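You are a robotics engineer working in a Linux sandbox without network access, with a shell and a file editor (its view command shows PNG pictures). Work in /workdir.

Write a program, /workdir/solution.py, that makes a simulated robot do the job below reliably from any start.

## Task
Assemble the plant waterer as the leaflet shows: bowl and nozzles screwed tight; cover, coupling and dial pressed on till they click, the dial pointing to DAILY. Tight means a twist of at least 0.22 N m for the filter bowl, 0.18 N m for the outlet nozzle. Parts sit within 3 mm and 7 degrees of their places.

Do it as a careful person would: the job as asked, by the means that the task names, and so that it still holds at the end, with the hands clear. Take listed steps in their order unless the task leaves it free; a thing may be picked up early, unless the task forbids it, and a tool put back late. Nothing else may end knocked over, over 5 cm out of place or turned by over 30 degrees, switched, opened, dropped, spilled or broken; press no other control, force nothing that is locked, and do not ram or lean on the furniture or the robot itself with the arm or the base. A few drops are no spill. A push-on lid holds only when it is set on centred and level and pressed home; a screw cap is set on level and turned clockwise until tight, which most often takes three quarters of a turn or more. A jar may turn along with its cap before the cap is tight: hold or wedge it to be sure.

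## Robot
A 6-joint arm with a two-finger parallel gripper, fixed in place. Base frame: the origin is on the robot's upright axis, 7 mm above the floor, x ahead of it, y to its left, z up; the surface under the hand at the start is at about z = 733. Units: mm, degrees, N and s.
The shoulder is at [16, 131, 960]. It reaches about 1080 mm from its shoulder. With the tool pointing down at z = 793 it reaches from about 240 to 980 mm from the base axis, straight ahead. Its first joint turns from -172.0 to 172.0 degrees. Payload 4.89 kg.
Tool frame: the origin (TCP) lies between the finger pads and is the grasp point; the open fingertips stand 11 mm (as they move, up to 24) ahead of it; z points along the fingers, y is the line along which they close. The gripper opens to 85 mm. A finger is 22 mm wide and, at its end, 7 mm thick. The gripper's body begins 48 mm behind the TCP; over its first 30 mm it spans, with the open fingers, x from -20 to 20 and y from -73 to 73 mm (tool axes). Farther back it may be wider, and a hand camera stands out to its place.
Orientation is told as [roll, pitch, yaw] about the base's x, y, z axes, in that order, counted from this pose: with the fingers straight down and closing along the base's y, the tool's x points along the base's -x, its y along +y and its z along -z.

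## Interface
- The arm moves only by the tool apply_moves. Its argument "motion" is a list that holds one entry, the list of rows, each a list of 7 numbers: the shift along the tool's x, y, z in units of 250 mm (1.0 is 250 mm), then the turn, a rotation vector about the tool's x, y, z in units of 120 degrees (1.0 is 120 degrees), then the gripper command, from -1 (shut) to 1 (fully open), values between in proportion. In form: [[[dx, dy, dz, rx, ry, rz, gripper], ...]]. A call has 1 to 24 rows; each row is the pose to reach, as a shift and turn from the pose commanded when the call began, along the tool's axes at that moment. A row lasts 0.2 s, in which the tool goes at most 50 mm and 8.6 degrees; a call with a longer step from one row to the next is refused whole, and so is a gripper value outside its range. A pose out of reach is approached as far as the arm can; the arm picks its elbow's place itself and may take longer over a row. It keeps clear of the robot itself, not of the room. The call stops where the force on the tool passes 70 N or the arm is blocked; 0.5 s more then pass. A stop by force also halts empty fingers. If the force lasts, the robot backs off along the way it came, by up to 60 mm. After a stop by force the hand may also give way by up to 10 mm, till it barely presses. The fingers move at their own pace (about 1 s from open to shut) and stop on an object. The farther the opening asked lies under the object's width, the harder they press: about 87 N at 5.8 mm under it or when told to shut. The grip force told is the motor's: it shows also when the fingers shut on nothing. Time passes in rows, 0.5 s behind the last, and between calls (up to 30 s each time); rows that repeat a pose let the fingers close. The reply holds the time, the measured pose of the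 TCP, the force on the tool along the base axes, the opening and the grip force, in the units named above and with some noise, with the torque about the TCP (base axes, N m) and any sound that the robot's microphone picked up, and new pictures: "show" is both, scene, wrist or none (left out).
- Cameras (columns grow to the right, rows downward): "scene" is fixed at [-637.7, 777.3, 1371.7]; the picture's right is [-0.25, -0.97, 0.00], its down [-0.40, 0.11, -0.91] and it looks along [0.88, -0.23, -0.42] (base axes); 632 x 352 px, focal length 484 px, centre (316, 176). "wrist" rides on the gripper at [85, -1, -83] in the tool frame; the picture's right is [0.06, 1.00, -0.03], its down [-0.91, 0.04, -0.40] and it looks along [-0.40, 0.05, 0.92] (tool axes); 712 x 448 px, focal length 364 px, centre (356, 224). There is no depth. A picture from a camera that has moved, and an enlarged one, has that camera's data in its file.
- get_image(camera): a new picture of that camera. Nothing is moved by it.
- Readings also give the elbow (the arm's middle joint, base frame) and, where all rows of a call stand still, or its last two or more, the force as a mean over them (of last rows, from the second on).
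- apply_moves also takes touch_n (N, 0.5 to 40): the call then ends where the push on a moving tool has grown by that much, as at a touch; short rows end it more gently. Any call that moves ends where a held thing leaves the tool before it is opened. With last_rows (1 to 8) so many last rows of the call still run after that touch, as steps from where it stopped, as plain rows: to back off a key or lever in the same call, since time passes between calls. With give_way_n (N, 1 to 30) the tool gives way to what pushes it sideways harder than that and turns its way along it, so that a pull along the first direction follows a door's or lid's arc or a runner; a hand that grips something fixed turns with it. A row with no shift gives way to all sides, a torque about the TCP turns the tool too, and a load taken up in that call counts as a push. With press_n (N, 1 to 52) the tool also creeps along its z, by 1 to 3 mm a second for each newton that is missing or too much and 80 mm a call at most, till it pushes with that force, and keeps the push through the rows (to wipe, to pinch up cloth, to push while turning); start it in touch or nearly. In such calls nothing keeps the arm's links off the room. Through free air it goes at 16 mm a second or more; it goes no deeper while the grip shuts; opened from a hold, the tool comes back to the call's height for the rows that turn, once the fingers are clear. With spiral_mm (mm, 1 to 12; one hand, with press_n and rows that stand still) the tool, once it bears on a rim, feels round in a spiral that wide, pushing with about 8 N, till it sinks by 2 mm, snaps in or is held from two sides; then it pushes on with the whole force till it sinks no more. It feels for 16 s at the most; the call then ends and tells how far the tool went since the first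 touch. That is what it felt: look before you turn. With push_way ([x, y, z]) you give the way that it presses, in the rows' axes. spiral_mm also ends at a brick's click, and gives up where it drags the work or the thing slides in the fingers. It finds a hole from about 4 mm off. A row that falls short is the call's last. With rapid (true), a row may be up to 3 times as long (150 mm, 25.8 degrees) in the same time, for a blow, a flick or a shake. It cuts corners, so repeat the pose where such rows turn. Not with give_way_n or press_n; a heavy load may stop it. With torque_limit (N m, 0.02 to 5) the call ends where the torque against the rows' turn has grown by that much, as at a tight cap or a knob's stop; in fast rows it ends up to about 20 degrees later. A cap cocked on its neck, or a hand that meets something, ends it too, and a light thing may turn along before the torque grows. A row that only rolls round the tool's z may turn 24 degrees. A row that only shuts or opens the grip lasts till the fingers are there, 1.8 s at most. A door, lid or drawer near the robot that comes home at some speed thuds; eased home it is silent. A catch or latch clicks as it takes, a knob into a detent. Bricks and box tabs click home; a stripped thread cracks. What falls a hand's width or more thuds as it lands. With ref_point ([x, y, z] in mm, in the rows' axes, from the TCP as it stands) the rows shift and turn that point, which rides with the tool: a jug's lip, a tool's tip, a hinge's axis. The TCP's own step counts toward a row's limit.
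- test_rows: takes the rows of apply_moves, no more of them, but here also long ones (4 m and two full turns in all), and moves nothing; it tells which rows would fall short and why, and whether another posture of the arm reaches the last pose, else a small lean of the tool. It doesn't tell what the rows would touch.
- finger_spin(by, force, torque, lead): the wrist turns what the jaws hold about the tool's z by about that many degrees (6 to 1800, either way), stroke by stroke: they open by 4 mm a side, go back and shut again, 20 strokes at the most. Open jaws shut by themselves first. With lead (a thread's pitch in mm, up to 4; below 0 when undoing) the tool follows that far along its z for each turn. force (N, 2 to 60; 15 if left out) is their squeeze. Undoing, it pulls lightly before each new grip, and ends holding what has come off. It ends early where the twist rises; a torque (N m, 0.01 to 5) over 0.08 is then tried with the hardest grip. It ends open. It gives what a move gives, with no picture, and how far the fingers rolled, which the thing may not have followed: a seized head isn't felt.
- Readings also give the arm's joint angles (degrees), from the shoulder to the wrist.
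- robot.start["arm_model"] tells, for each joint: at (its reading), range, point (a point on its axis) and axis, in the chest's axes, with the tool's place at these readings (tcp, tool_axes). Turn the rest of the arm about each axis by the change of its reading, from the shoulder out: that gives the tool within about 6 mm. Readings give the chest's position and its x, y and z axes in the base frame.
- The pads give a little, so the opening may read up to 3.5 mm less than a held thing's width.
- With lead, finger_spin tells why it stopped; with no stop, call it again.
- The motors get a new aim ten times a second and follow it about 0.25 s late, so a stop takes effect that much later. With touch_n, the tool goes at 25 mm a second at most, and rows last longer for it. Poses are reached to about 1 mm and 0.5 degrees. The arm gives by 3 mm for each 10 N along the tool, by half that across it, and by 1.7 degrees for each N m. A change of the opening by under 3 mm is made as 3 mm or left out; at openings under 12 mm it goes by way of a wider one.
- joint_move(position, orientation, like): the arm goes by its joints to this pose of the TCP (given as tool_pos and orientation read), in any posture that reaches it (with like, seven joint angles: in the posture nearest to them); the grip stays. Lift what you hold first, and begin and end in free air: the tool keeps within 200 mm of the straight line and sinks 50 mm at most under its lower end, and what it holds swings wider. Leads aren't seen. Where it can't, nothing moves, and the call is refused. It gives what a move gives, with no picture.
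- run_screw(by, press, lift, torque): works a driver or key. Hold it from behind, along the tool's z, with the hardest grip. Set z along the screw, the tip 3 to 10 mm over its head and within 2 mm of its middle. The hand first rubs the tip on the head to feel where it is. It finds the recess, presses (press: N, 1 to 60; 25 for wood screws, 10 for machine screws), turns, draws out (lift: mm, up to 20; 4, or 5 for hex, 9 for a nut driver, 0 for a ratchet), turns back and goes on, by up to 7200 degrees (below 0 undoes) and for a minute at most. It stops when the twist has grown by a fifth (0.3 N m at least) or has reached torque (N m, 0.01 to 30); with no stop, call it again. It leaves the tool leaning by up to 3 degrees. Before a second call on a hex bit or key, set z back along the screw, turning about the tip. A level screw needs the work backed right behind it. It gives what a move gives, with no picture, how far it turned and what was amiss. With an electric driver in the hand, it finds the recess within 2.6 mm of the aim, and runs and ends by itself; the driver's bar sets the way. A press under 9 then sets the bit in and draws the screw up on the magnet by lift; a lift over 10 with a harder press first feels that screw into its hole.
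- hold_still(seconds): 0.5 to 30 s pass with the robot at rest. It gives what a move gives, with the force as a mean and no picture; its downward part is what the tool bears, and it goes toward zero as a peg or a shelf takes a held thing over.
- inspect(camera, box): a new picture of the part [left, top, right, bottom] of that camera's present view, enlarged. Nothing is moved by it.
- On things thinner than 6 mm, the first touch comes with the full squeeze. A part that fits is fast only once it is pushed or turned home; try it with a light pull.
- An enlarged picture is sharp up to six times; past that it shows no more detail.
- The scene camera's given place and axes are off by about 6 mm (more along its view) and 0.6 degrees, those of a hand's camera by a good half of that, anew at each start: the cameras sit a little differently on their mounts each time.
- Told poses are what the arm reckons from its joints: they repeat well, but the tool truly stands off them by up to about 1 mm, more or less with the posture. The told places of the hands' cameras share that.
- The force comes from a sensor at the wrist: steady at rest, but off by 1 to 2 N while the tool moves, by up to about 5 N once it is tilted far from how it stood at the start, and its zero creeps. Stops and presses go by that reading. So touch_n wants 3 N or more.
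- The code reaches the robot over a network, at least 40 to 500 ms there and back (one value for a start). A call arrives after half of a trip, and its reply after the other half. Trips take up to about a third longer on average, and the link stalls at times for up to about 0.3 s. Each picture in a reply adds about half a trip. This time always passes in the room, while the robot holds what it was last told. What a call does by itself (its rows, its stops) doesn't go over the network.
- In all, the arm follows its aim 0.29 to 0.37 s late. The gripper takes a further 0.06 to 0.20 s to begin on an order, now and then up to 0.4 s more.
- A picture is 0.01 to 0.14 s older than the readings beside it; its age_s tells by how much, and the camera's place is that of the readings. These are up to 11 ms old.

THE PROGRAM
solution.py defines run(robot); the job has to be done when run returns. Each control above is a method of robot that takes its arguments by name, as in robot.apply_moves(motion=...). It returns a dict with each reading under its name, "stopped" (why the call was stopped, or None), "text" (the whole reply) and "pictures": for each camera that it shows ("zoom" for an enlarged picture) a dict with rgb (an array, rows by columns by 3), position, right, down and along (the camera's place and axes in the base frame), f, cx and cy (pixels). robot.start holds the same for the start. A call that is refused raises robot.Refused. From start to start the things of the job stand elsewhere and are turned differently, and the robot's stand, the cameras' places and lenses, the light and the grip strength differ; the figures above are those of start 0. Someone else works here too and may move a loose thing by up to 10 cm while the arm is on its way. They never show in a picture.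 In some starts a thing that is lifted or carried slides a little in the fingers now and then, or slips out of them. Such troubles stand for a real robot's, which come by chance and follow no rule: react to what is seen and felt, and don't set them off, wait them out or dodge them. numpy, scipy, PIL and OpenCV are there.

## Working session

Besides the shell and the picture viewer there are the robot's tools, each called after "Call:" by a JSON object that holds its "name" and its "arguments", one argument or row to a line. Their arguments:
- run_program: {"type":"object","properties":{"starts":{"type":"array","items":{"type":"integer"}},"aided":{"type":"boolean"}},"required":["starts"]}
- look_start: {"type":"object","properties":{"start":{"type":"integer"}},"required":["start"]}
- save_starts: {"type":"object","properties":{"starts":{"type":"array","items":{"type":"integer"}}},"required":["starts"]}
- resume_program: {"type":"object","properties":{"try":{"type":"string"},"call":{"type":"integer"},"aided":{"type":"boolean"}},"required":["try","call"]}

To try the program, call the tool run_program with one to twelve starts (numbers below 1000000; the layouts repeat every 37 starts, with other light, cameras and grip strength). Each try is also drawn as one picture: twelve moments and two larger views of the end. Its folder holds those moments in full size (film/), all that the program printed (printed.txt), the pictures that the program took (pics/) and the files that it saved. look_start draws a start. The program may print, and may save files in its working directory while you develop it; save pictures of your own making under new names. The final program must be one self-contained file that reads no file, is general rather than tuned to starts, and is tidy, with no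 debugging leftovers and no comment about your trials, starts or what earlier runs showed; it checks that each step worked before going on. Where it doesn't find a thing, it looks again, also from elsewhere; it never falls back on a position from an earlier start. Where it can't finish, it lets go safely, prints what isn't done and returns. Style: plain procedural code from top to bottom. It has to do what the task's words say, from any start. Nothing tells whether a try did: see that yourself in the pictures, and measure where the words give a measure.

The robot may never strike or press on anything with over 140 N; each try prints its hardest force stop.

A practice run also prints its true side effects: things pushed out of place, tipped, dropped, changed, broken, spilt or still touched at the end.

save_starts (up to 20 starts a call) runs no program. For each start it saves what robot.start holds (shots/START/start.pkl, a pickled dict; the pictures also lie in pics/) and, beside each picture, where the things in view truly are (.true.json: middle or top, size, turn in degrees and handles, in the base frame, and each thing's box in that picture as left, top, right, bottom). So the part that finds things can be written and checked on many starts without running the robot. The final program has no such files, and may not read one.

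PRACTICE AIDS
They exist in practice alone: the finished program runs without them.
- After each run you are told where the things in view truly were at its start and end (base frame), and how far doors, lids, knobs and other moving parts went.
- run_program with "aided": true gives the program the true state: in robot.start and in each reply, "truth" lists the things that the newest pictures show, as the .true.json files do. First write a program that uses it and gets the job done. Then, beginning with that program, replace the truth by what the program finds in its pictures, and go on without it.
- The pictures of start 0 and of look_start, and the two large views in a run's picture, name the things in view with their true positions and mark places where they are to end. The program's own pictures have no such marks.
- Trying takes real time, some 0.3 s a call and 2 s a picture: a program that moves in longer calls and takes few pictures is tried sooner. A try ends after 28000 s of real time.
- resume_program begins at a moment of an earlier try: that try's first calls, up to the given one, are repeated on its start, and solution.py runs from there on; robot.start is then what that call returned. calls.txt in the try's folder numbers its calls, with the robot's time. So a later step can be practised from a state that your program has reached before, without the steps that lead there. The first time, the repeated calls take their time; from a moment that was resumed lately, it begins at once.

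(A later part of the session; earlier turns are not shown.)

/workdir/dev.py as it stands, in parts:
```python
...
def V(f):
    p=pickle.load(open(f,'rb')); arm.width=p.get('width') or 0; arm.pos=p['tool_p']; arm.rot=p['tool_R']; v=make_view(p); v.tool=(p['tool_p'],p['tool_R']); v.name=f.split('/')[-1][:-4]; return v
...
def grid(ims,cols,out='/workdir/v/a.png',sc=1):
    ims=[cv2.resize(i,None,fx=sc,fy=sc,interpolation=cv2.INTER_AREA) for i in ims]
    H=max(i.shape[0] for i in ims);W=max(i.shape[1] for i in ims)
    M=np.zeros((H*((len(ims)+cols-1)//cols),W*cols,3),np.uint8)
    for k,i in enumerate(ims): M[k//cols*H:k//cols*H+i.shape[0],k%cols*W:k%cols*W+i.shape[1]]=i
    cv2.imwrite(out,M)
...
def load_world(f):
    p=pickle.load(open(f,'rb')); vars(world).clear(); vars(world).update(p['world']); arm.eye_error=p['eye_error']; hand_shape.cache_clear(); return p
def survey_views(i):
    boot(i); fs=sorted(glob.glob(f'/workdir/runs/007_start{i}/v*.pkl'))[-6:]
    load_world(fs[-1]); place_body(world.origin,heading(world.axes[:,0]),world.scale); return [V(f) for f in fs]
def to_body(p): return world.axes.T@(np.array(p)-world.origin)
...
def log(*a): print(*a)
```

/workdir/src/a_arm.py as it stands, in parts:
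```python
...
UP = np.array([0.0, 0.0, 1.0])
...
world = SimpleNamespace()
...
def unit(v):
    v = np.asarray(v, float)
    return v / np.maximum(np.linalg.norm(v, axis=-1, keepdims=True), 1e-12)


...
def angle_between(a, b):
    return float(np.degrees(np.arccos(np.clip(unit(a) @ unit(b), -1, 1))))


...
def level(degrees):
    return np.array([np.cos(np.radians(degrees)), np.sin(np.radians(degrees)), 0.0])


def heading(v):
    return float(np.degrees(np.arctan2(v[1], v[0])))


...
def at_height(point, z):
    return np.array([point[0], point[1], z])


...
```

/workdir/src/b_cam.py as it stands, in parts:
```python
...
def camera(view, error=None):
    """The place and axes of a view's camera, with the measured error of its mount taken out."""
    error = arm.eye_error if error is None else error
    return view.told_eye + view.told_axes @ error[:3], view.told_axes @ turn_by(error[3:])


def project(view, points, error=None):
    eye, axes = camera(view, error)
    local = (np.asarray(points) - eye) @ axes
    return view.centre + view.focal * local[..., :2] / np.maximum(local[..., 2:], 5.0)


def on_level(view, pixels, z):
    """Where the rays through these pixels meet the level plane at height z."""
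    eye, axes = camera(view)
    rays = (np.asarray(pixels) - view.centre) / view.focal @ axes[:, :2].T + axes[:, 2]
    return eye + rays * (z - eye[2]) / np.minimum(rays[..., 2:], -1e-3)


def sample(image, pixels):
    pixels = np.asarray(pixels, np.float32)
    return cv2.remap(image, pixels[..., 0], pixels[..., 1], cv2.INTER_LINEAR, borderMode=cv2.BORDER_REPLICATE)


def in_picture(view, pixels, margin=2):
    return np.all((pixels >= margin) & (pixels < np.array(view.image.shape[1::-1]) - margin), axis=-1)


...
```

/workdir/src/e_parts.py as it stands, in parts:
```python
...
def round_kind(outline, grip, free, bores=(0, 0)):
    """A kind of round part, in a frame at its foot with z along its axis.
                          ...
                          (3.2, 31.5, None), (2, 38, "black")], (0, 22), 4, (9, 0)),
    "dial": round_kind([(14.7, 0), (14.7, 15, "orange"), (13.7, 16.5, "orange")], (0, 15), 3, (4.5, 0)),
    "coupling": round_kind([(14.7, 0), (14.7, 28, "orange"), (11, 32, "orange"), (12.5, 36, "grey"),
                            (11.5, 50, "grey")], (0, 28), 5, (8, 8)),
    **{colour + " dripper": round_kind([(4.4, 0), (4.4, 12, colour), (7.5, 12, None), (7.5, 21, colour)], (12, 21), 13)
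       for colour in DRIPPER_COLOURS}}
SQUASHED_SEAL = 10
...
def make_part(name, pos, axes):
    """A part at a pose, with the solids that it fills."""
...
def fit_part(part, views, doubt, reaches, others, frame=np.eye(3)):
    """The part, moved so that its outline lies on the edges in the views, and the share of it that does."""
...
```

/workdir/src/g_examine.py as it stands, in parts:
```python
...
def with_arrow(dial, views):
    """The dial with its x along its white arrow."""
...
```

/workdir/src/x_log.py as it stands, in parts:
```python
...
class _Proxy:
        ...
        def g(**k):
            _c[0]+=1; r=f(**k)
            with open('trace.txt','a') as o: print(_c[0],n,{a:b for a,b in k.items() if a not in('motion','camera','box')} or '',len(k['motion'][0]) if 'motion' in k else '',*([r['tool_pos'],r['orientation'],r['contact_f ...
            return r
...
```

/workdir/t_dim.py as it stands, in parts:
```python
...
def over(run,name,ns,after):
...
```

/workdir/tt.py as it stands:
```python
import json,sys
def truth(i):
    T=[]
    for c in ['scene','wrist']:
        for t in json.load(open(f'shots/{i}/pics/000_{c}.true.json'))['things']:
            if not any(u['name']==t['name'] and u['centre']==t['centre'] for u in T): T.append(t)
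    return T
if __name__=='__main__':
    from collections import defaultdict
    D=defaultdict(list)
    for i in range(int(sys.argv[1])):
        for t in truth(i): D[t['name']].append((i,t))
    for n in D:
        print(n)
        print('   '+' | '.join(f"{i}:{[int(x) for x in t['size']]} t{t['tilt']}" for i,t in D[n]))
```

View /workdir/v/a.png

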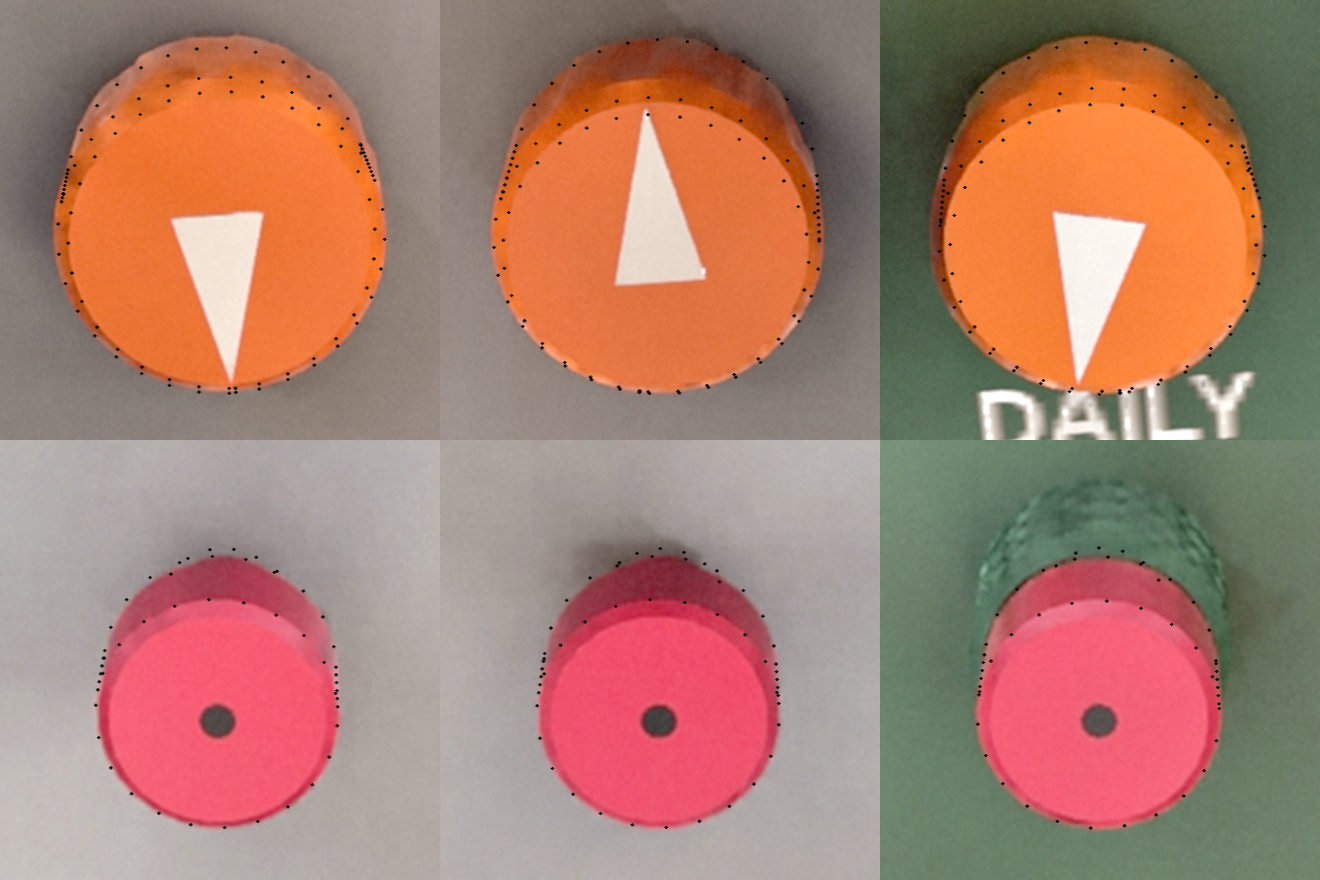

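```bash
cd /workdir && python - <<'E'
s=open('src/e_parts.py').read()
s=s.replace('''round_kind([(14.7, 0), (14.7, 15, "orange"), (13.7, 16.5, "orange")], (0, 15), 3, (4.5, 0))''','''round_kind([(14.8, 0), (14.8, 16, "orange"), (13.3, 18, "orange")], (0, 16), 3, (4.5, 0))''')
s=s.replace('''round_kind([(4.4, 0), (4.4, 12, colour), (7.5, 12, None), (7.5, 21, colour)], (12, 21), 13)
''','''round_kind([(4.4, 0), (4.4, 12, colour), (7.5, 12, None), (7.5, 20, colour),
                                        (6.5, 21, colour)], (12, 20), 13, (0, 1.1))
''')
open('src/e_parts.py','w').write(s)
E
cat > /tmp/d.py <<'E'
__name__='x'
exec(open('t_dim.py').read())
S=330
R=20; a=over('013_start0','dial',(222,224),225)[:1]; over('013_start0','dial',(230,231),232)
R=14; a+=over('013_start0','red dripper',(117,119),120)[:1]; over('013_start0','red dripper',(124,125),126)
R=26; a+=over('013_start0','nozzle',(147,149),150)[:1]+over('013_start0','nozzle',(154,156),157)[:1]; over('013_start0','nozzle',(161,162),163)
R=32; a+=over('013_start0','coupling',(233,235),236)[:1]+over('013_start0','coupling',(240,242),243)[:1]+over('013_start0','screen',(49,51),52)[:1]; over('013_start0','screen',(56,57),58)
R=45; a+=over('013_start0','bowl',(59,61),62)[:1]
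grid(a,4)
E
python /tmp/d.py
```

```text
dial (222, 224) share 0.68 0.68 rawtilt 4.8 foot [502.3  -63.77   1.39]
dial (230, 231) share 0.8 0.84 rawtilt 2.0 foot [58.11 -0.09 40.93]
red dripper (117, 119) share 0.86 0.92 rawtilt 0.7 foot [-174.73  184.01    0.23]
red dripper (124, 125) share 0.91 0.91 rawtilt 1.1 foot [162.04   0.28  39.95]
nozzle (147, 149) share 0.94 0.94 rawtilt 91.1 foot [  95.19 -134.64   12.85]
nozzle (154, 156) share 0.81 0.83 rawtilt 0.7 foot [ 357.1  -154.04    0.62]
nozzle (161, 162) share 0.85 0.86 rawtilt 0.8 foot [110.16   0.08  42.06]
coupling (233, 235) share 0.85 0.86 rawtilt 90.1 foot [-471.74  -75.92   14.77]
coupling (240, 242) share 0.79 0.76 rawtilt 0.3 foot [-256.59 -178.95   -0.54]
screen (49, 51) share 0.87 0.86 rawtilt 0.3 foot [453.81 136.64  -1.26]
screen (56, 57) share 0.84 0.85 rawtilt 0.5 foot [-75.25   0.24  50.44]
bowl (59, 61) share 0.78 0.79 rawtilt 88.8 foot [400.16 142.55  21.09]
```

View /workdir/v/a.png

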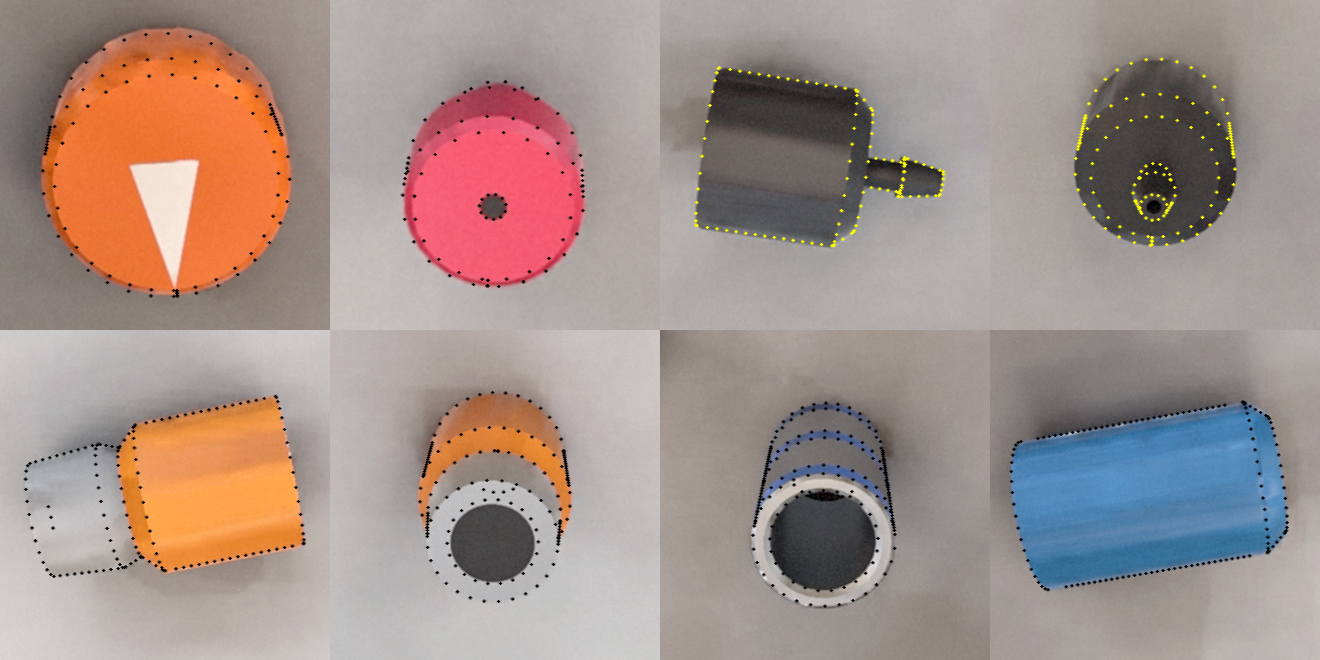

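```bash
cd /workdir && sed -i 's/(13.3, 18, "orange")/(13, 18, "orange")/' src/e_parts.py && cat > /tmp/d.py <<'E'
exec(open('dev.py').read())
for ns,after,z0 in (((222,224),225,0),((230,231),232,40)):
    vs=[]
    for n in ns:
        f=f'runs/013_start0/v{n:03}.pkl'; p=pickle.load(open(f,'rb')); vars(arm).update(p['arm']); vs.append(V(f))
    load_world(f'runs/013_start0/v{after:03}.pkl')
    d=[x for x in world.loose+world.fitted if x.name=='dial'][0]
    for dz in (-2,-1,0,1,2):
      for dx in (0,1.5):
        p=make_part('dial',at_height(d.pos+dx,world.table+z0*world.scale+dz),d.axes)
        a,sa=fit_part(p,vs,(3,3,2,8,8,8),(3,2,1.2,.7),world.body); b,sb=fit_part(p,vs,(3,3,.5,.01,.01,8),(3,2,1.2,.7,.5),world.body)
        print(dz,dx,'free',to_body(a.pos)/world.scale,round(angle_between(a.axes[:,2],UP),1),round(sa,2),'flat',to_body(b.pos)/world.scale,round(sb,2),round(heading(with_arrow(b,vs).axes[:,0]),1))
E
python /tmp/d.py
```

```text
-2 0 free [502.26 -63.66   1.02] 6.1 0.66 flat [502.43 -63.65  -2.09] 0.57 9.7
-2 1.5 free [501.68 -64.12   0.35] 2.5 0.64 flat [502.4  -63.63  -2.1 ] 0.57 9.6
-1 0 free [502.25 -63.68   1.14] 6.0 0.66 flat [502.22 -63.92  -0.83] 0.63 9.6
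-1 1.5 free [501.72 -64.12   0.14] 3.9 0.61 flat [502.18 -63.89  -0.73] 0.63 9.5
0 0 free [502.23 -63.69   1.29] 5.9 0.66 flat [502.   -63.91   0.24] 0.71 8.6
0 1.5 free [501.69 -64.13   0.2 ] 3.8 0.61 flat [502.   -63.9    0.24] 0.71 8.6
1 0 free [502.23 -63.7    1.41] 5.9 0.67 flat [502.04 -63.93   0.92] 0.76 8.9
1 1.5 free [501.74 -64.17   0.3 ] 3.9 0.62 flat [502.04 -63.9    0.9 ] 0.73 8.7
2 0 free [502.24 -63.69   1.51] 5.9 0.66 flat [501.84 -64.27   2.07] 0.65 9.1
2 1.5 free [501.66 -64.09   0.34] 4.0 0.63 flat [501.91 -64.17   2.03] 0.64 9.1
-2 0 free [58.12  0.14 40.79] 2.4 0.69 flat [58.14 -0.1  38.15] 0.58 -147.8
-2 1.5 free [58.18 -0.23 41.02] 2.5 0.7 flat [58.13 -0.08 38.15] 0.59 -147.8
-1 0 free [58.13  0.19 41.06] 2.7 0.71 flat [58.18 -0.03 38.95] 0.61 -148.0
-1 1.5 free [58.17 -0.28 41.33] 2.8 0.71 flat [58.17 -0.01 38.95] 0.59 -147.8
0 0 free [57.71  0.04 40.64] 3.2 0.63 flat [58.22 -0.11 40.29] 0.68 -148.2
0 1.5 free [58.06 -0.27 41.72] 3.0 0.7 flat [58.22 -0.09 40.26] 0.68 -148.2
1 0 free [57.7   0.04 40.69] 3.2 0.62 flat [58.13 -0.08 41.06] 0.69 -147.6
1 1.5 free [58.05 -0.27 41.87] 3.2 0.7 flat [58.13 -0.07 41.05] 0.69 -147.7
2 0 free [57.68  0.03 40.81] 3.3 0.62 flat [58.11 -0.09 41.72] 0.74 -147.7
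2 1.5 free [58.05 -0.26 42.04] 3.3 0.7 flat [58.07  0.22 41.96] 0.69 -146.5
```

```bash
cd /workdir && cat > /tmp/d.py <<'E'
exec(open('dev.py').read())
sets=[]
for ns,after,z0 in (((222,224),225,0),((230,231),232,40)):
    vs=[]
    for n in ns:
        f=f'runs/013_start0/v{n:03}.pkl'; p=pickle.load(open(f,'rb')); vars(arm).update(p['arm']); vs.append(V(f))
    load_world(f'runs/013_start0/v{after:03}.pkl')
    d=[x for x in world.loose+world.fitted if x.name=='dial'][0]; sets.append((vs,d,z0))
    # arrow corners triangulated
    rays=[]
    for v in vs:
        c=project(v,d.centre); im=np.log(v.image+10); m=((im[...,2]-im[...,0])>-.45).astype(np.uint8)
        n,l,st,ce=cv2.connectedComponentsWithStats(m); k=min([k for k in range(1,n) if 300<st[k,4]<8000],key=lambda k:np.linalg.norm(ce[k]-c))
        e=camera(v)[0]; rays.append((e,unit(on_level(v,ce[k],world.table)-e)))
    A=sum(np.eye(3)-np.outer(r,r) for e,r in rays); b=sum((np.eye(3)-np.outer(r,r))@e for e,r in rays); P=np.linalg.solve(A,b); print('arrow centroid',to_body(P)/world.scale,[round(angle_between(r,-UP),1) for e,r in rays],[np.linalg.norm(np.cross(P-e,r)).round(2) for e,r in rays])
    for v in vs:
        # radial edge profile on the plane of the top
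        out=[]
        for ang in (0,90,180,270):
            a=heading(camera(v)[0]-d.centre)+ang; rs=np.arange(10,24,.1); pts=at_height(d.pos,P[2])+world.scale*rs[:,None,None]*np.array([level(a+k) for k in (-4,-2,0,2,4)])
            pr=sample(cv2.GaussianBlur(np.log(v.image+25),(0,0),.8),project(v,pts)).mean(axis=1); g=np.linalg.norm(np.gradient(pr,axis=0),axis=1)
            out.append([round(float(rs[i]),1) for i in range(1,len(g)-1) if g[i]>g[i-1] and g[i]>=g[i+1] and g[i]>.012])
        print(out)
E
python /tmp/d.py
```

```text
arrow centroid [502.72 -61.89  17.7 ] [20.6, 19.5] [np.float64(0.04), np.float64(0.04)]
[[14.0, 15.3, 15.9, 16.1, 17.1, 17.6, 18.1, 18.3, 19.2, 19.6, 20.2, 21.4, 21.9, 23.1], [12.6, 13.1, 13.6, 14.4, 15.4, 16.2, 17.2, 18.0, 18.8, 19.8, 20.4], [13.4, 13.9], [14.0, 15.3, 20.8]]
[[10.1, 12.7, 13.2, 14.4, 15.3, 16.5, 18.0, 18.9, 19.5, 19.9, 21.1, 22.4], [14.1, 15.4], [14.6], [13.0, 14.4, 16.9, 18.0, 19.2]]
arrow centroid [57.54 -2.41 58.29] [20.8, 19.6] [np.float64(0.06), np.float64(0.06)]
[[13.5, 15.6, 16.7, 17.8, 18.1, 19.3, 20.1, 20.7, 21.1, 21.7], [13.8, 14.7, 15.1, 16.8, 18.2, 21.9, 23.4], [10.4, 11.0, 11.5, 12.6, 14.0, 15.2, 15.5, 16.5, 17.1, 18.3, 19.6, 20.5, 22.3, 22.8, 23.7], [13.3, 14.7, 16.9]]
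[[11.4, 12.2, 12.9, 13.5, 14.7, 15.6, 16.2, 17.3, 18.0, 18.3, 18.6, 19.3, 20.3, 21.3, 21.9, 22.8], [13.5, 14.8, 15.8], [13.9, 15.1, 15.3, 16.0, 23.8], [13.6, 14.1, 14.7]]
```

```bash
cd /workdir && sed -i 's/(14.8, 0), (14.8, 16, "orange"), (13, 18, "orange")/(14.9, 0), (14.9, 16, "orange"), (13.55, 18, "orange")/' src/e_parts.py && cat > /tmp/d.py <<'E'
exec(open('dev.py').read())
for ns,after,z0 in (((222,224),225,0),((230,231),232,40)):
    vs=[]
    for n in ns:
        f=f'runs/013_start0/v{n:03}.pkl'; p=pickle.load(open(f,'rb')); vars(arm).update(p['arm']); vs.append(V(f))
    load_world(f'runs/013_start0/v{after:03}.pkl')
    d=[x for x in world.loose+world.fitted if x.name=='dial'][0]
    for dz in (-1,0,1):
      for dx in (0,1.5):
        p=make_part('dial',at_height(d.pos+dx,world.table+z0*world.scale+dz),d.axes)
        a,sa=fit_part(p,vs,(3,3,2,8,8,8),(3,2,1.2,.7),world.body); b,sb=fit_part(p,vs,(3,3,.5,.01,.01,8),(3,2,1.2,.7,.5),world.body)
        print(dz,dx,'free',to_body(a.pos)/world.scale,round(angle_between(a.axes[:,2],UP),1),round(sa,2),'flat',to_body(b.pos)/world.scale,round(sb,2),round(heading(with_arrow(b,vs).axes[:,0]),1))
E
python /tmp/d.py; grep -n "^[0-9]* apply_moves  5 " runs/013_start0/trace.txt | sed -n 1,40p | cut -d' ' -f1,5-12
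```

```text
-1 0 free [501.6  -64.07   0.12] 1.1 0.85 flat [502.47 -63.67  -0.87] 0.79 10.1
-1 1.5 free [501.55 -64.07   0.14] 1.1 0.85 flat [502.48 -63.65  -0.87] 0.8 10.2
0 0 free [501.6  -64.06   0.19] 1.1 0.85 flat [502.24 -63.82   0.2 ] 0.83 9.7
0 1.5 free [501.53 -64.06   0.21] 1.1 0.86 flat [502.25 -63.81   0.21] 0.82 9.7
1 0 free [501.56 -64.06   0.26] 1.1 0.83 flat [502.29 -63.76   0.9 ] 0.78 9.9
1 1.5 free [501.55 -64.07   0.26] 1.1 0.85 flat [502.29 -63.76   0.89] 0.78 9.8
-1 0 free [58.04 -0.05 40.65] 0.1 0.89 flat [58.08 -0.   39.65] 0.87 -147.3
-1 1.5 free [58.04 -0.04 40.65] 0.1 0.89 flat [58.09  0.   39.62] 0.87 -147.3
0 0 free [57.52  0.   40.85] 2.8 0.77 flat [58.07 -0.1  40.33] 0.94 -147.2
0 1.5 free [58.03 -0.04 40.69] 0.1 0.89 flat [58.07 -0.1  40.32] 0.95 -147.2
1 0 free [57.51  0.02 40.91] 2.8 0.77 flat [58.04 -0.06 40.85] 0.9 -146.9
1 1.5 free [58.03 -0.04 40.73] 0.1 0.89 flat [58.04 -0.05 40.85] 0.9 -146.9
7:7 [402.3, 598.9, 861.9] [0.0, -0.9, -119.7] [-0.1, -0.5,
22:22 [489.4, 497.8, 825.9] [-0.3, 0.1, -45.2] [-0.2, -0.4,
38:38 [488.8, 497.1, 825.1] [0.2, 0.1, -0.1] [-0.4, -0.7,
39:39 [488.6, 497.3, 824.8] [0.2, 0.1, -0.1] [-0.1, -0.1,
40:40 [489.8, 497.8, 824.6] [0.2, 0.1, -0.1] [-0.2, -0.1,
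41:41 [489.5, 497.1, 825.3] [0.2, 0.1, -0.1] [-0.1, -0.2,
42:42 [489.5, 497.2, 824.5] [0.2, 0.1, -0.1] [-0.9, -0.1,
50:50 [488.4, 497.7, 825.6] [0.0, 0.0, 89.7] [-0.4, -0.7,
51:51 [489.6, 497.6, 825.5] [0.0, 0.0, 89.7] [-0.6, -0.2,
52:52 [489.6, 497.5, 825.6] [0.0, 0.0, 89.7] [0.0, -0.7,
53:53 [488.5, 497.7, 825.5] [0.0, 0.0, 89.7] [-0.3, 0.0,
54:54 [489.6, 497.7, 825.5] [0.0, 0.0, 89.7] [-0.3, -0.1,
55:55 [489.6, 497.5, 825.3] [0.0, 0.0, 89.7] [-0.5, 0.5,
65:65 [476.6, 480.7, 879.6] [0.3, -0.9, -130.9] [-0.4, -0.2,
79:79 [947.8, 225.6, 822.6] [-0.2, 0.2, 18.0] [0.6, -0.2,
80:80 [948.7, 224.3, 822.3] [-0.2, 0.2, 18.0] [-0.1, -0.1,
81:81 [948.2, 225.8, 822.4] [-0.2, 0.2, 18.0] [-1.0, -0.3,
82:82 [948.1, 224.9, 822.5] [-0.2, 0.2, 18.0] [-0.7, -0.6,
91:91 [490.0, 497.1, 843.4] [-0.3, -0.2, 134.5] [-0.7, -0.6,
92:92 [488.9, 497.6, 843.3] [-0.3, -0.2, 134.5] [-1.0, -0.8,
93:93 [489.5, 496.1, 843.3] [-0.3, -0.2, 134.5] [0.0, -0.3,
94:94 [489.4, 497.4, 843.1] [-0.3, -0.2, 134.5] [-0.1, -0.6,
95:95 [489.2, 496.3, 843.1] [-0.3, -0.2, 134.5] [-0.5, -0.3,
96:96 [489.6, 497.6, 843.0] [-0.3, -0.2, 134.5] [-0.9, -0.2,
108:108 [899.1, 299.7, 860.9] [-0.1, -0.9, 48.8] [-0.1, -0.2,
118:118 [875.9, 288.0, 809.8] [0.0, 39.9, 151.7] [0.5, 1.6,
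120:120 [875.9, 288.0, 809.6] [0.0, 39.9, 151.7] [0.7, 1.1,
121:121 [875.3, 287.2, 809.8] [0.0, 39.9, 151.7] [1.4, 1.4,
122:122 [875.6, 288.2, 809.8] [0.0, 39.9, 151.7] [1.1, 1.3,
123:123 [875.3, 287.0, 809.6] [0.0, 39.9, 151.7] [1.4, 1.3,
124:124 [875.7, 288.3, 809.7] [0.0, 39.9, 151.7] [1.5, 1.6,
125:125 [875.4, 287.5, 809.7] [0.0, 39.9, 151.7] [2.0, 1.1,
143:143 [702.5, 96.4, 874.1] [0.2, -0.6, 8.3] [-0.6, 0.2,
150:150 [681.4, 92.1, 838.0] [-0.1, 0.0, 10.3] [0.1, -0.4,
151:151 [682.3, 90.8, 838.2] [0.0, 0.0, 10.3] [-0.8, -0.2,
152:152 [681.4, 92.3, 838.5] [-0.1, 0.0, 10.3] [-0.2, -0.4,
153:153 [681.5, 92.3, 838.7] [-0.1, 0.0, 10.3] [0.0, -0.8,
154:154 [682.3, 91.3, 838.9] [-0.1, 0.0, 10.3] [-0.7, -0.4,
155:155 [681.3, 91.4, 838.2] [0.0, 0.0, 10.3] [-0.9, -0.9,
160:160 [681.2, 91.4, 911.0] [0.1, 0.4, 10.3] [-0.9, -1.4,
```

```bash
cd /workdir && cat > /tmp/d.py <<'E'
exec(open('dev.py').read())
ims=[]
for i in range(12):
    survey_views(i); fs=sorted(glob.glob(f'runs/007_start{i}/v*.pkl'))[:-6]
    xs,ys=np.meshgrid(np.arange(-45,290,.75),np.arange(40,-45,-.75)); pts=world.origin+world.scale*np.stack([xs,ys,38+0*xs],-1)@world.axes.T
    out=np.zeros(xs.shape+(3,),np.float32); done=np.zeros(xs.shape,bool)
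    for f in [fs[4],fs[0]]:
        v=V(f); px=project(v,pts); ok=in_picture(v,px)&~done; out[ok]=sample(v.image,px)[ok]; done|=ok
    ims.append(np.clip(255*(out[:,:,::-1]/220)**.7,0,255).astype(np.uint8))
grid(ims,3)
E
python /tmp/d.py
```

```text
(no output)
```

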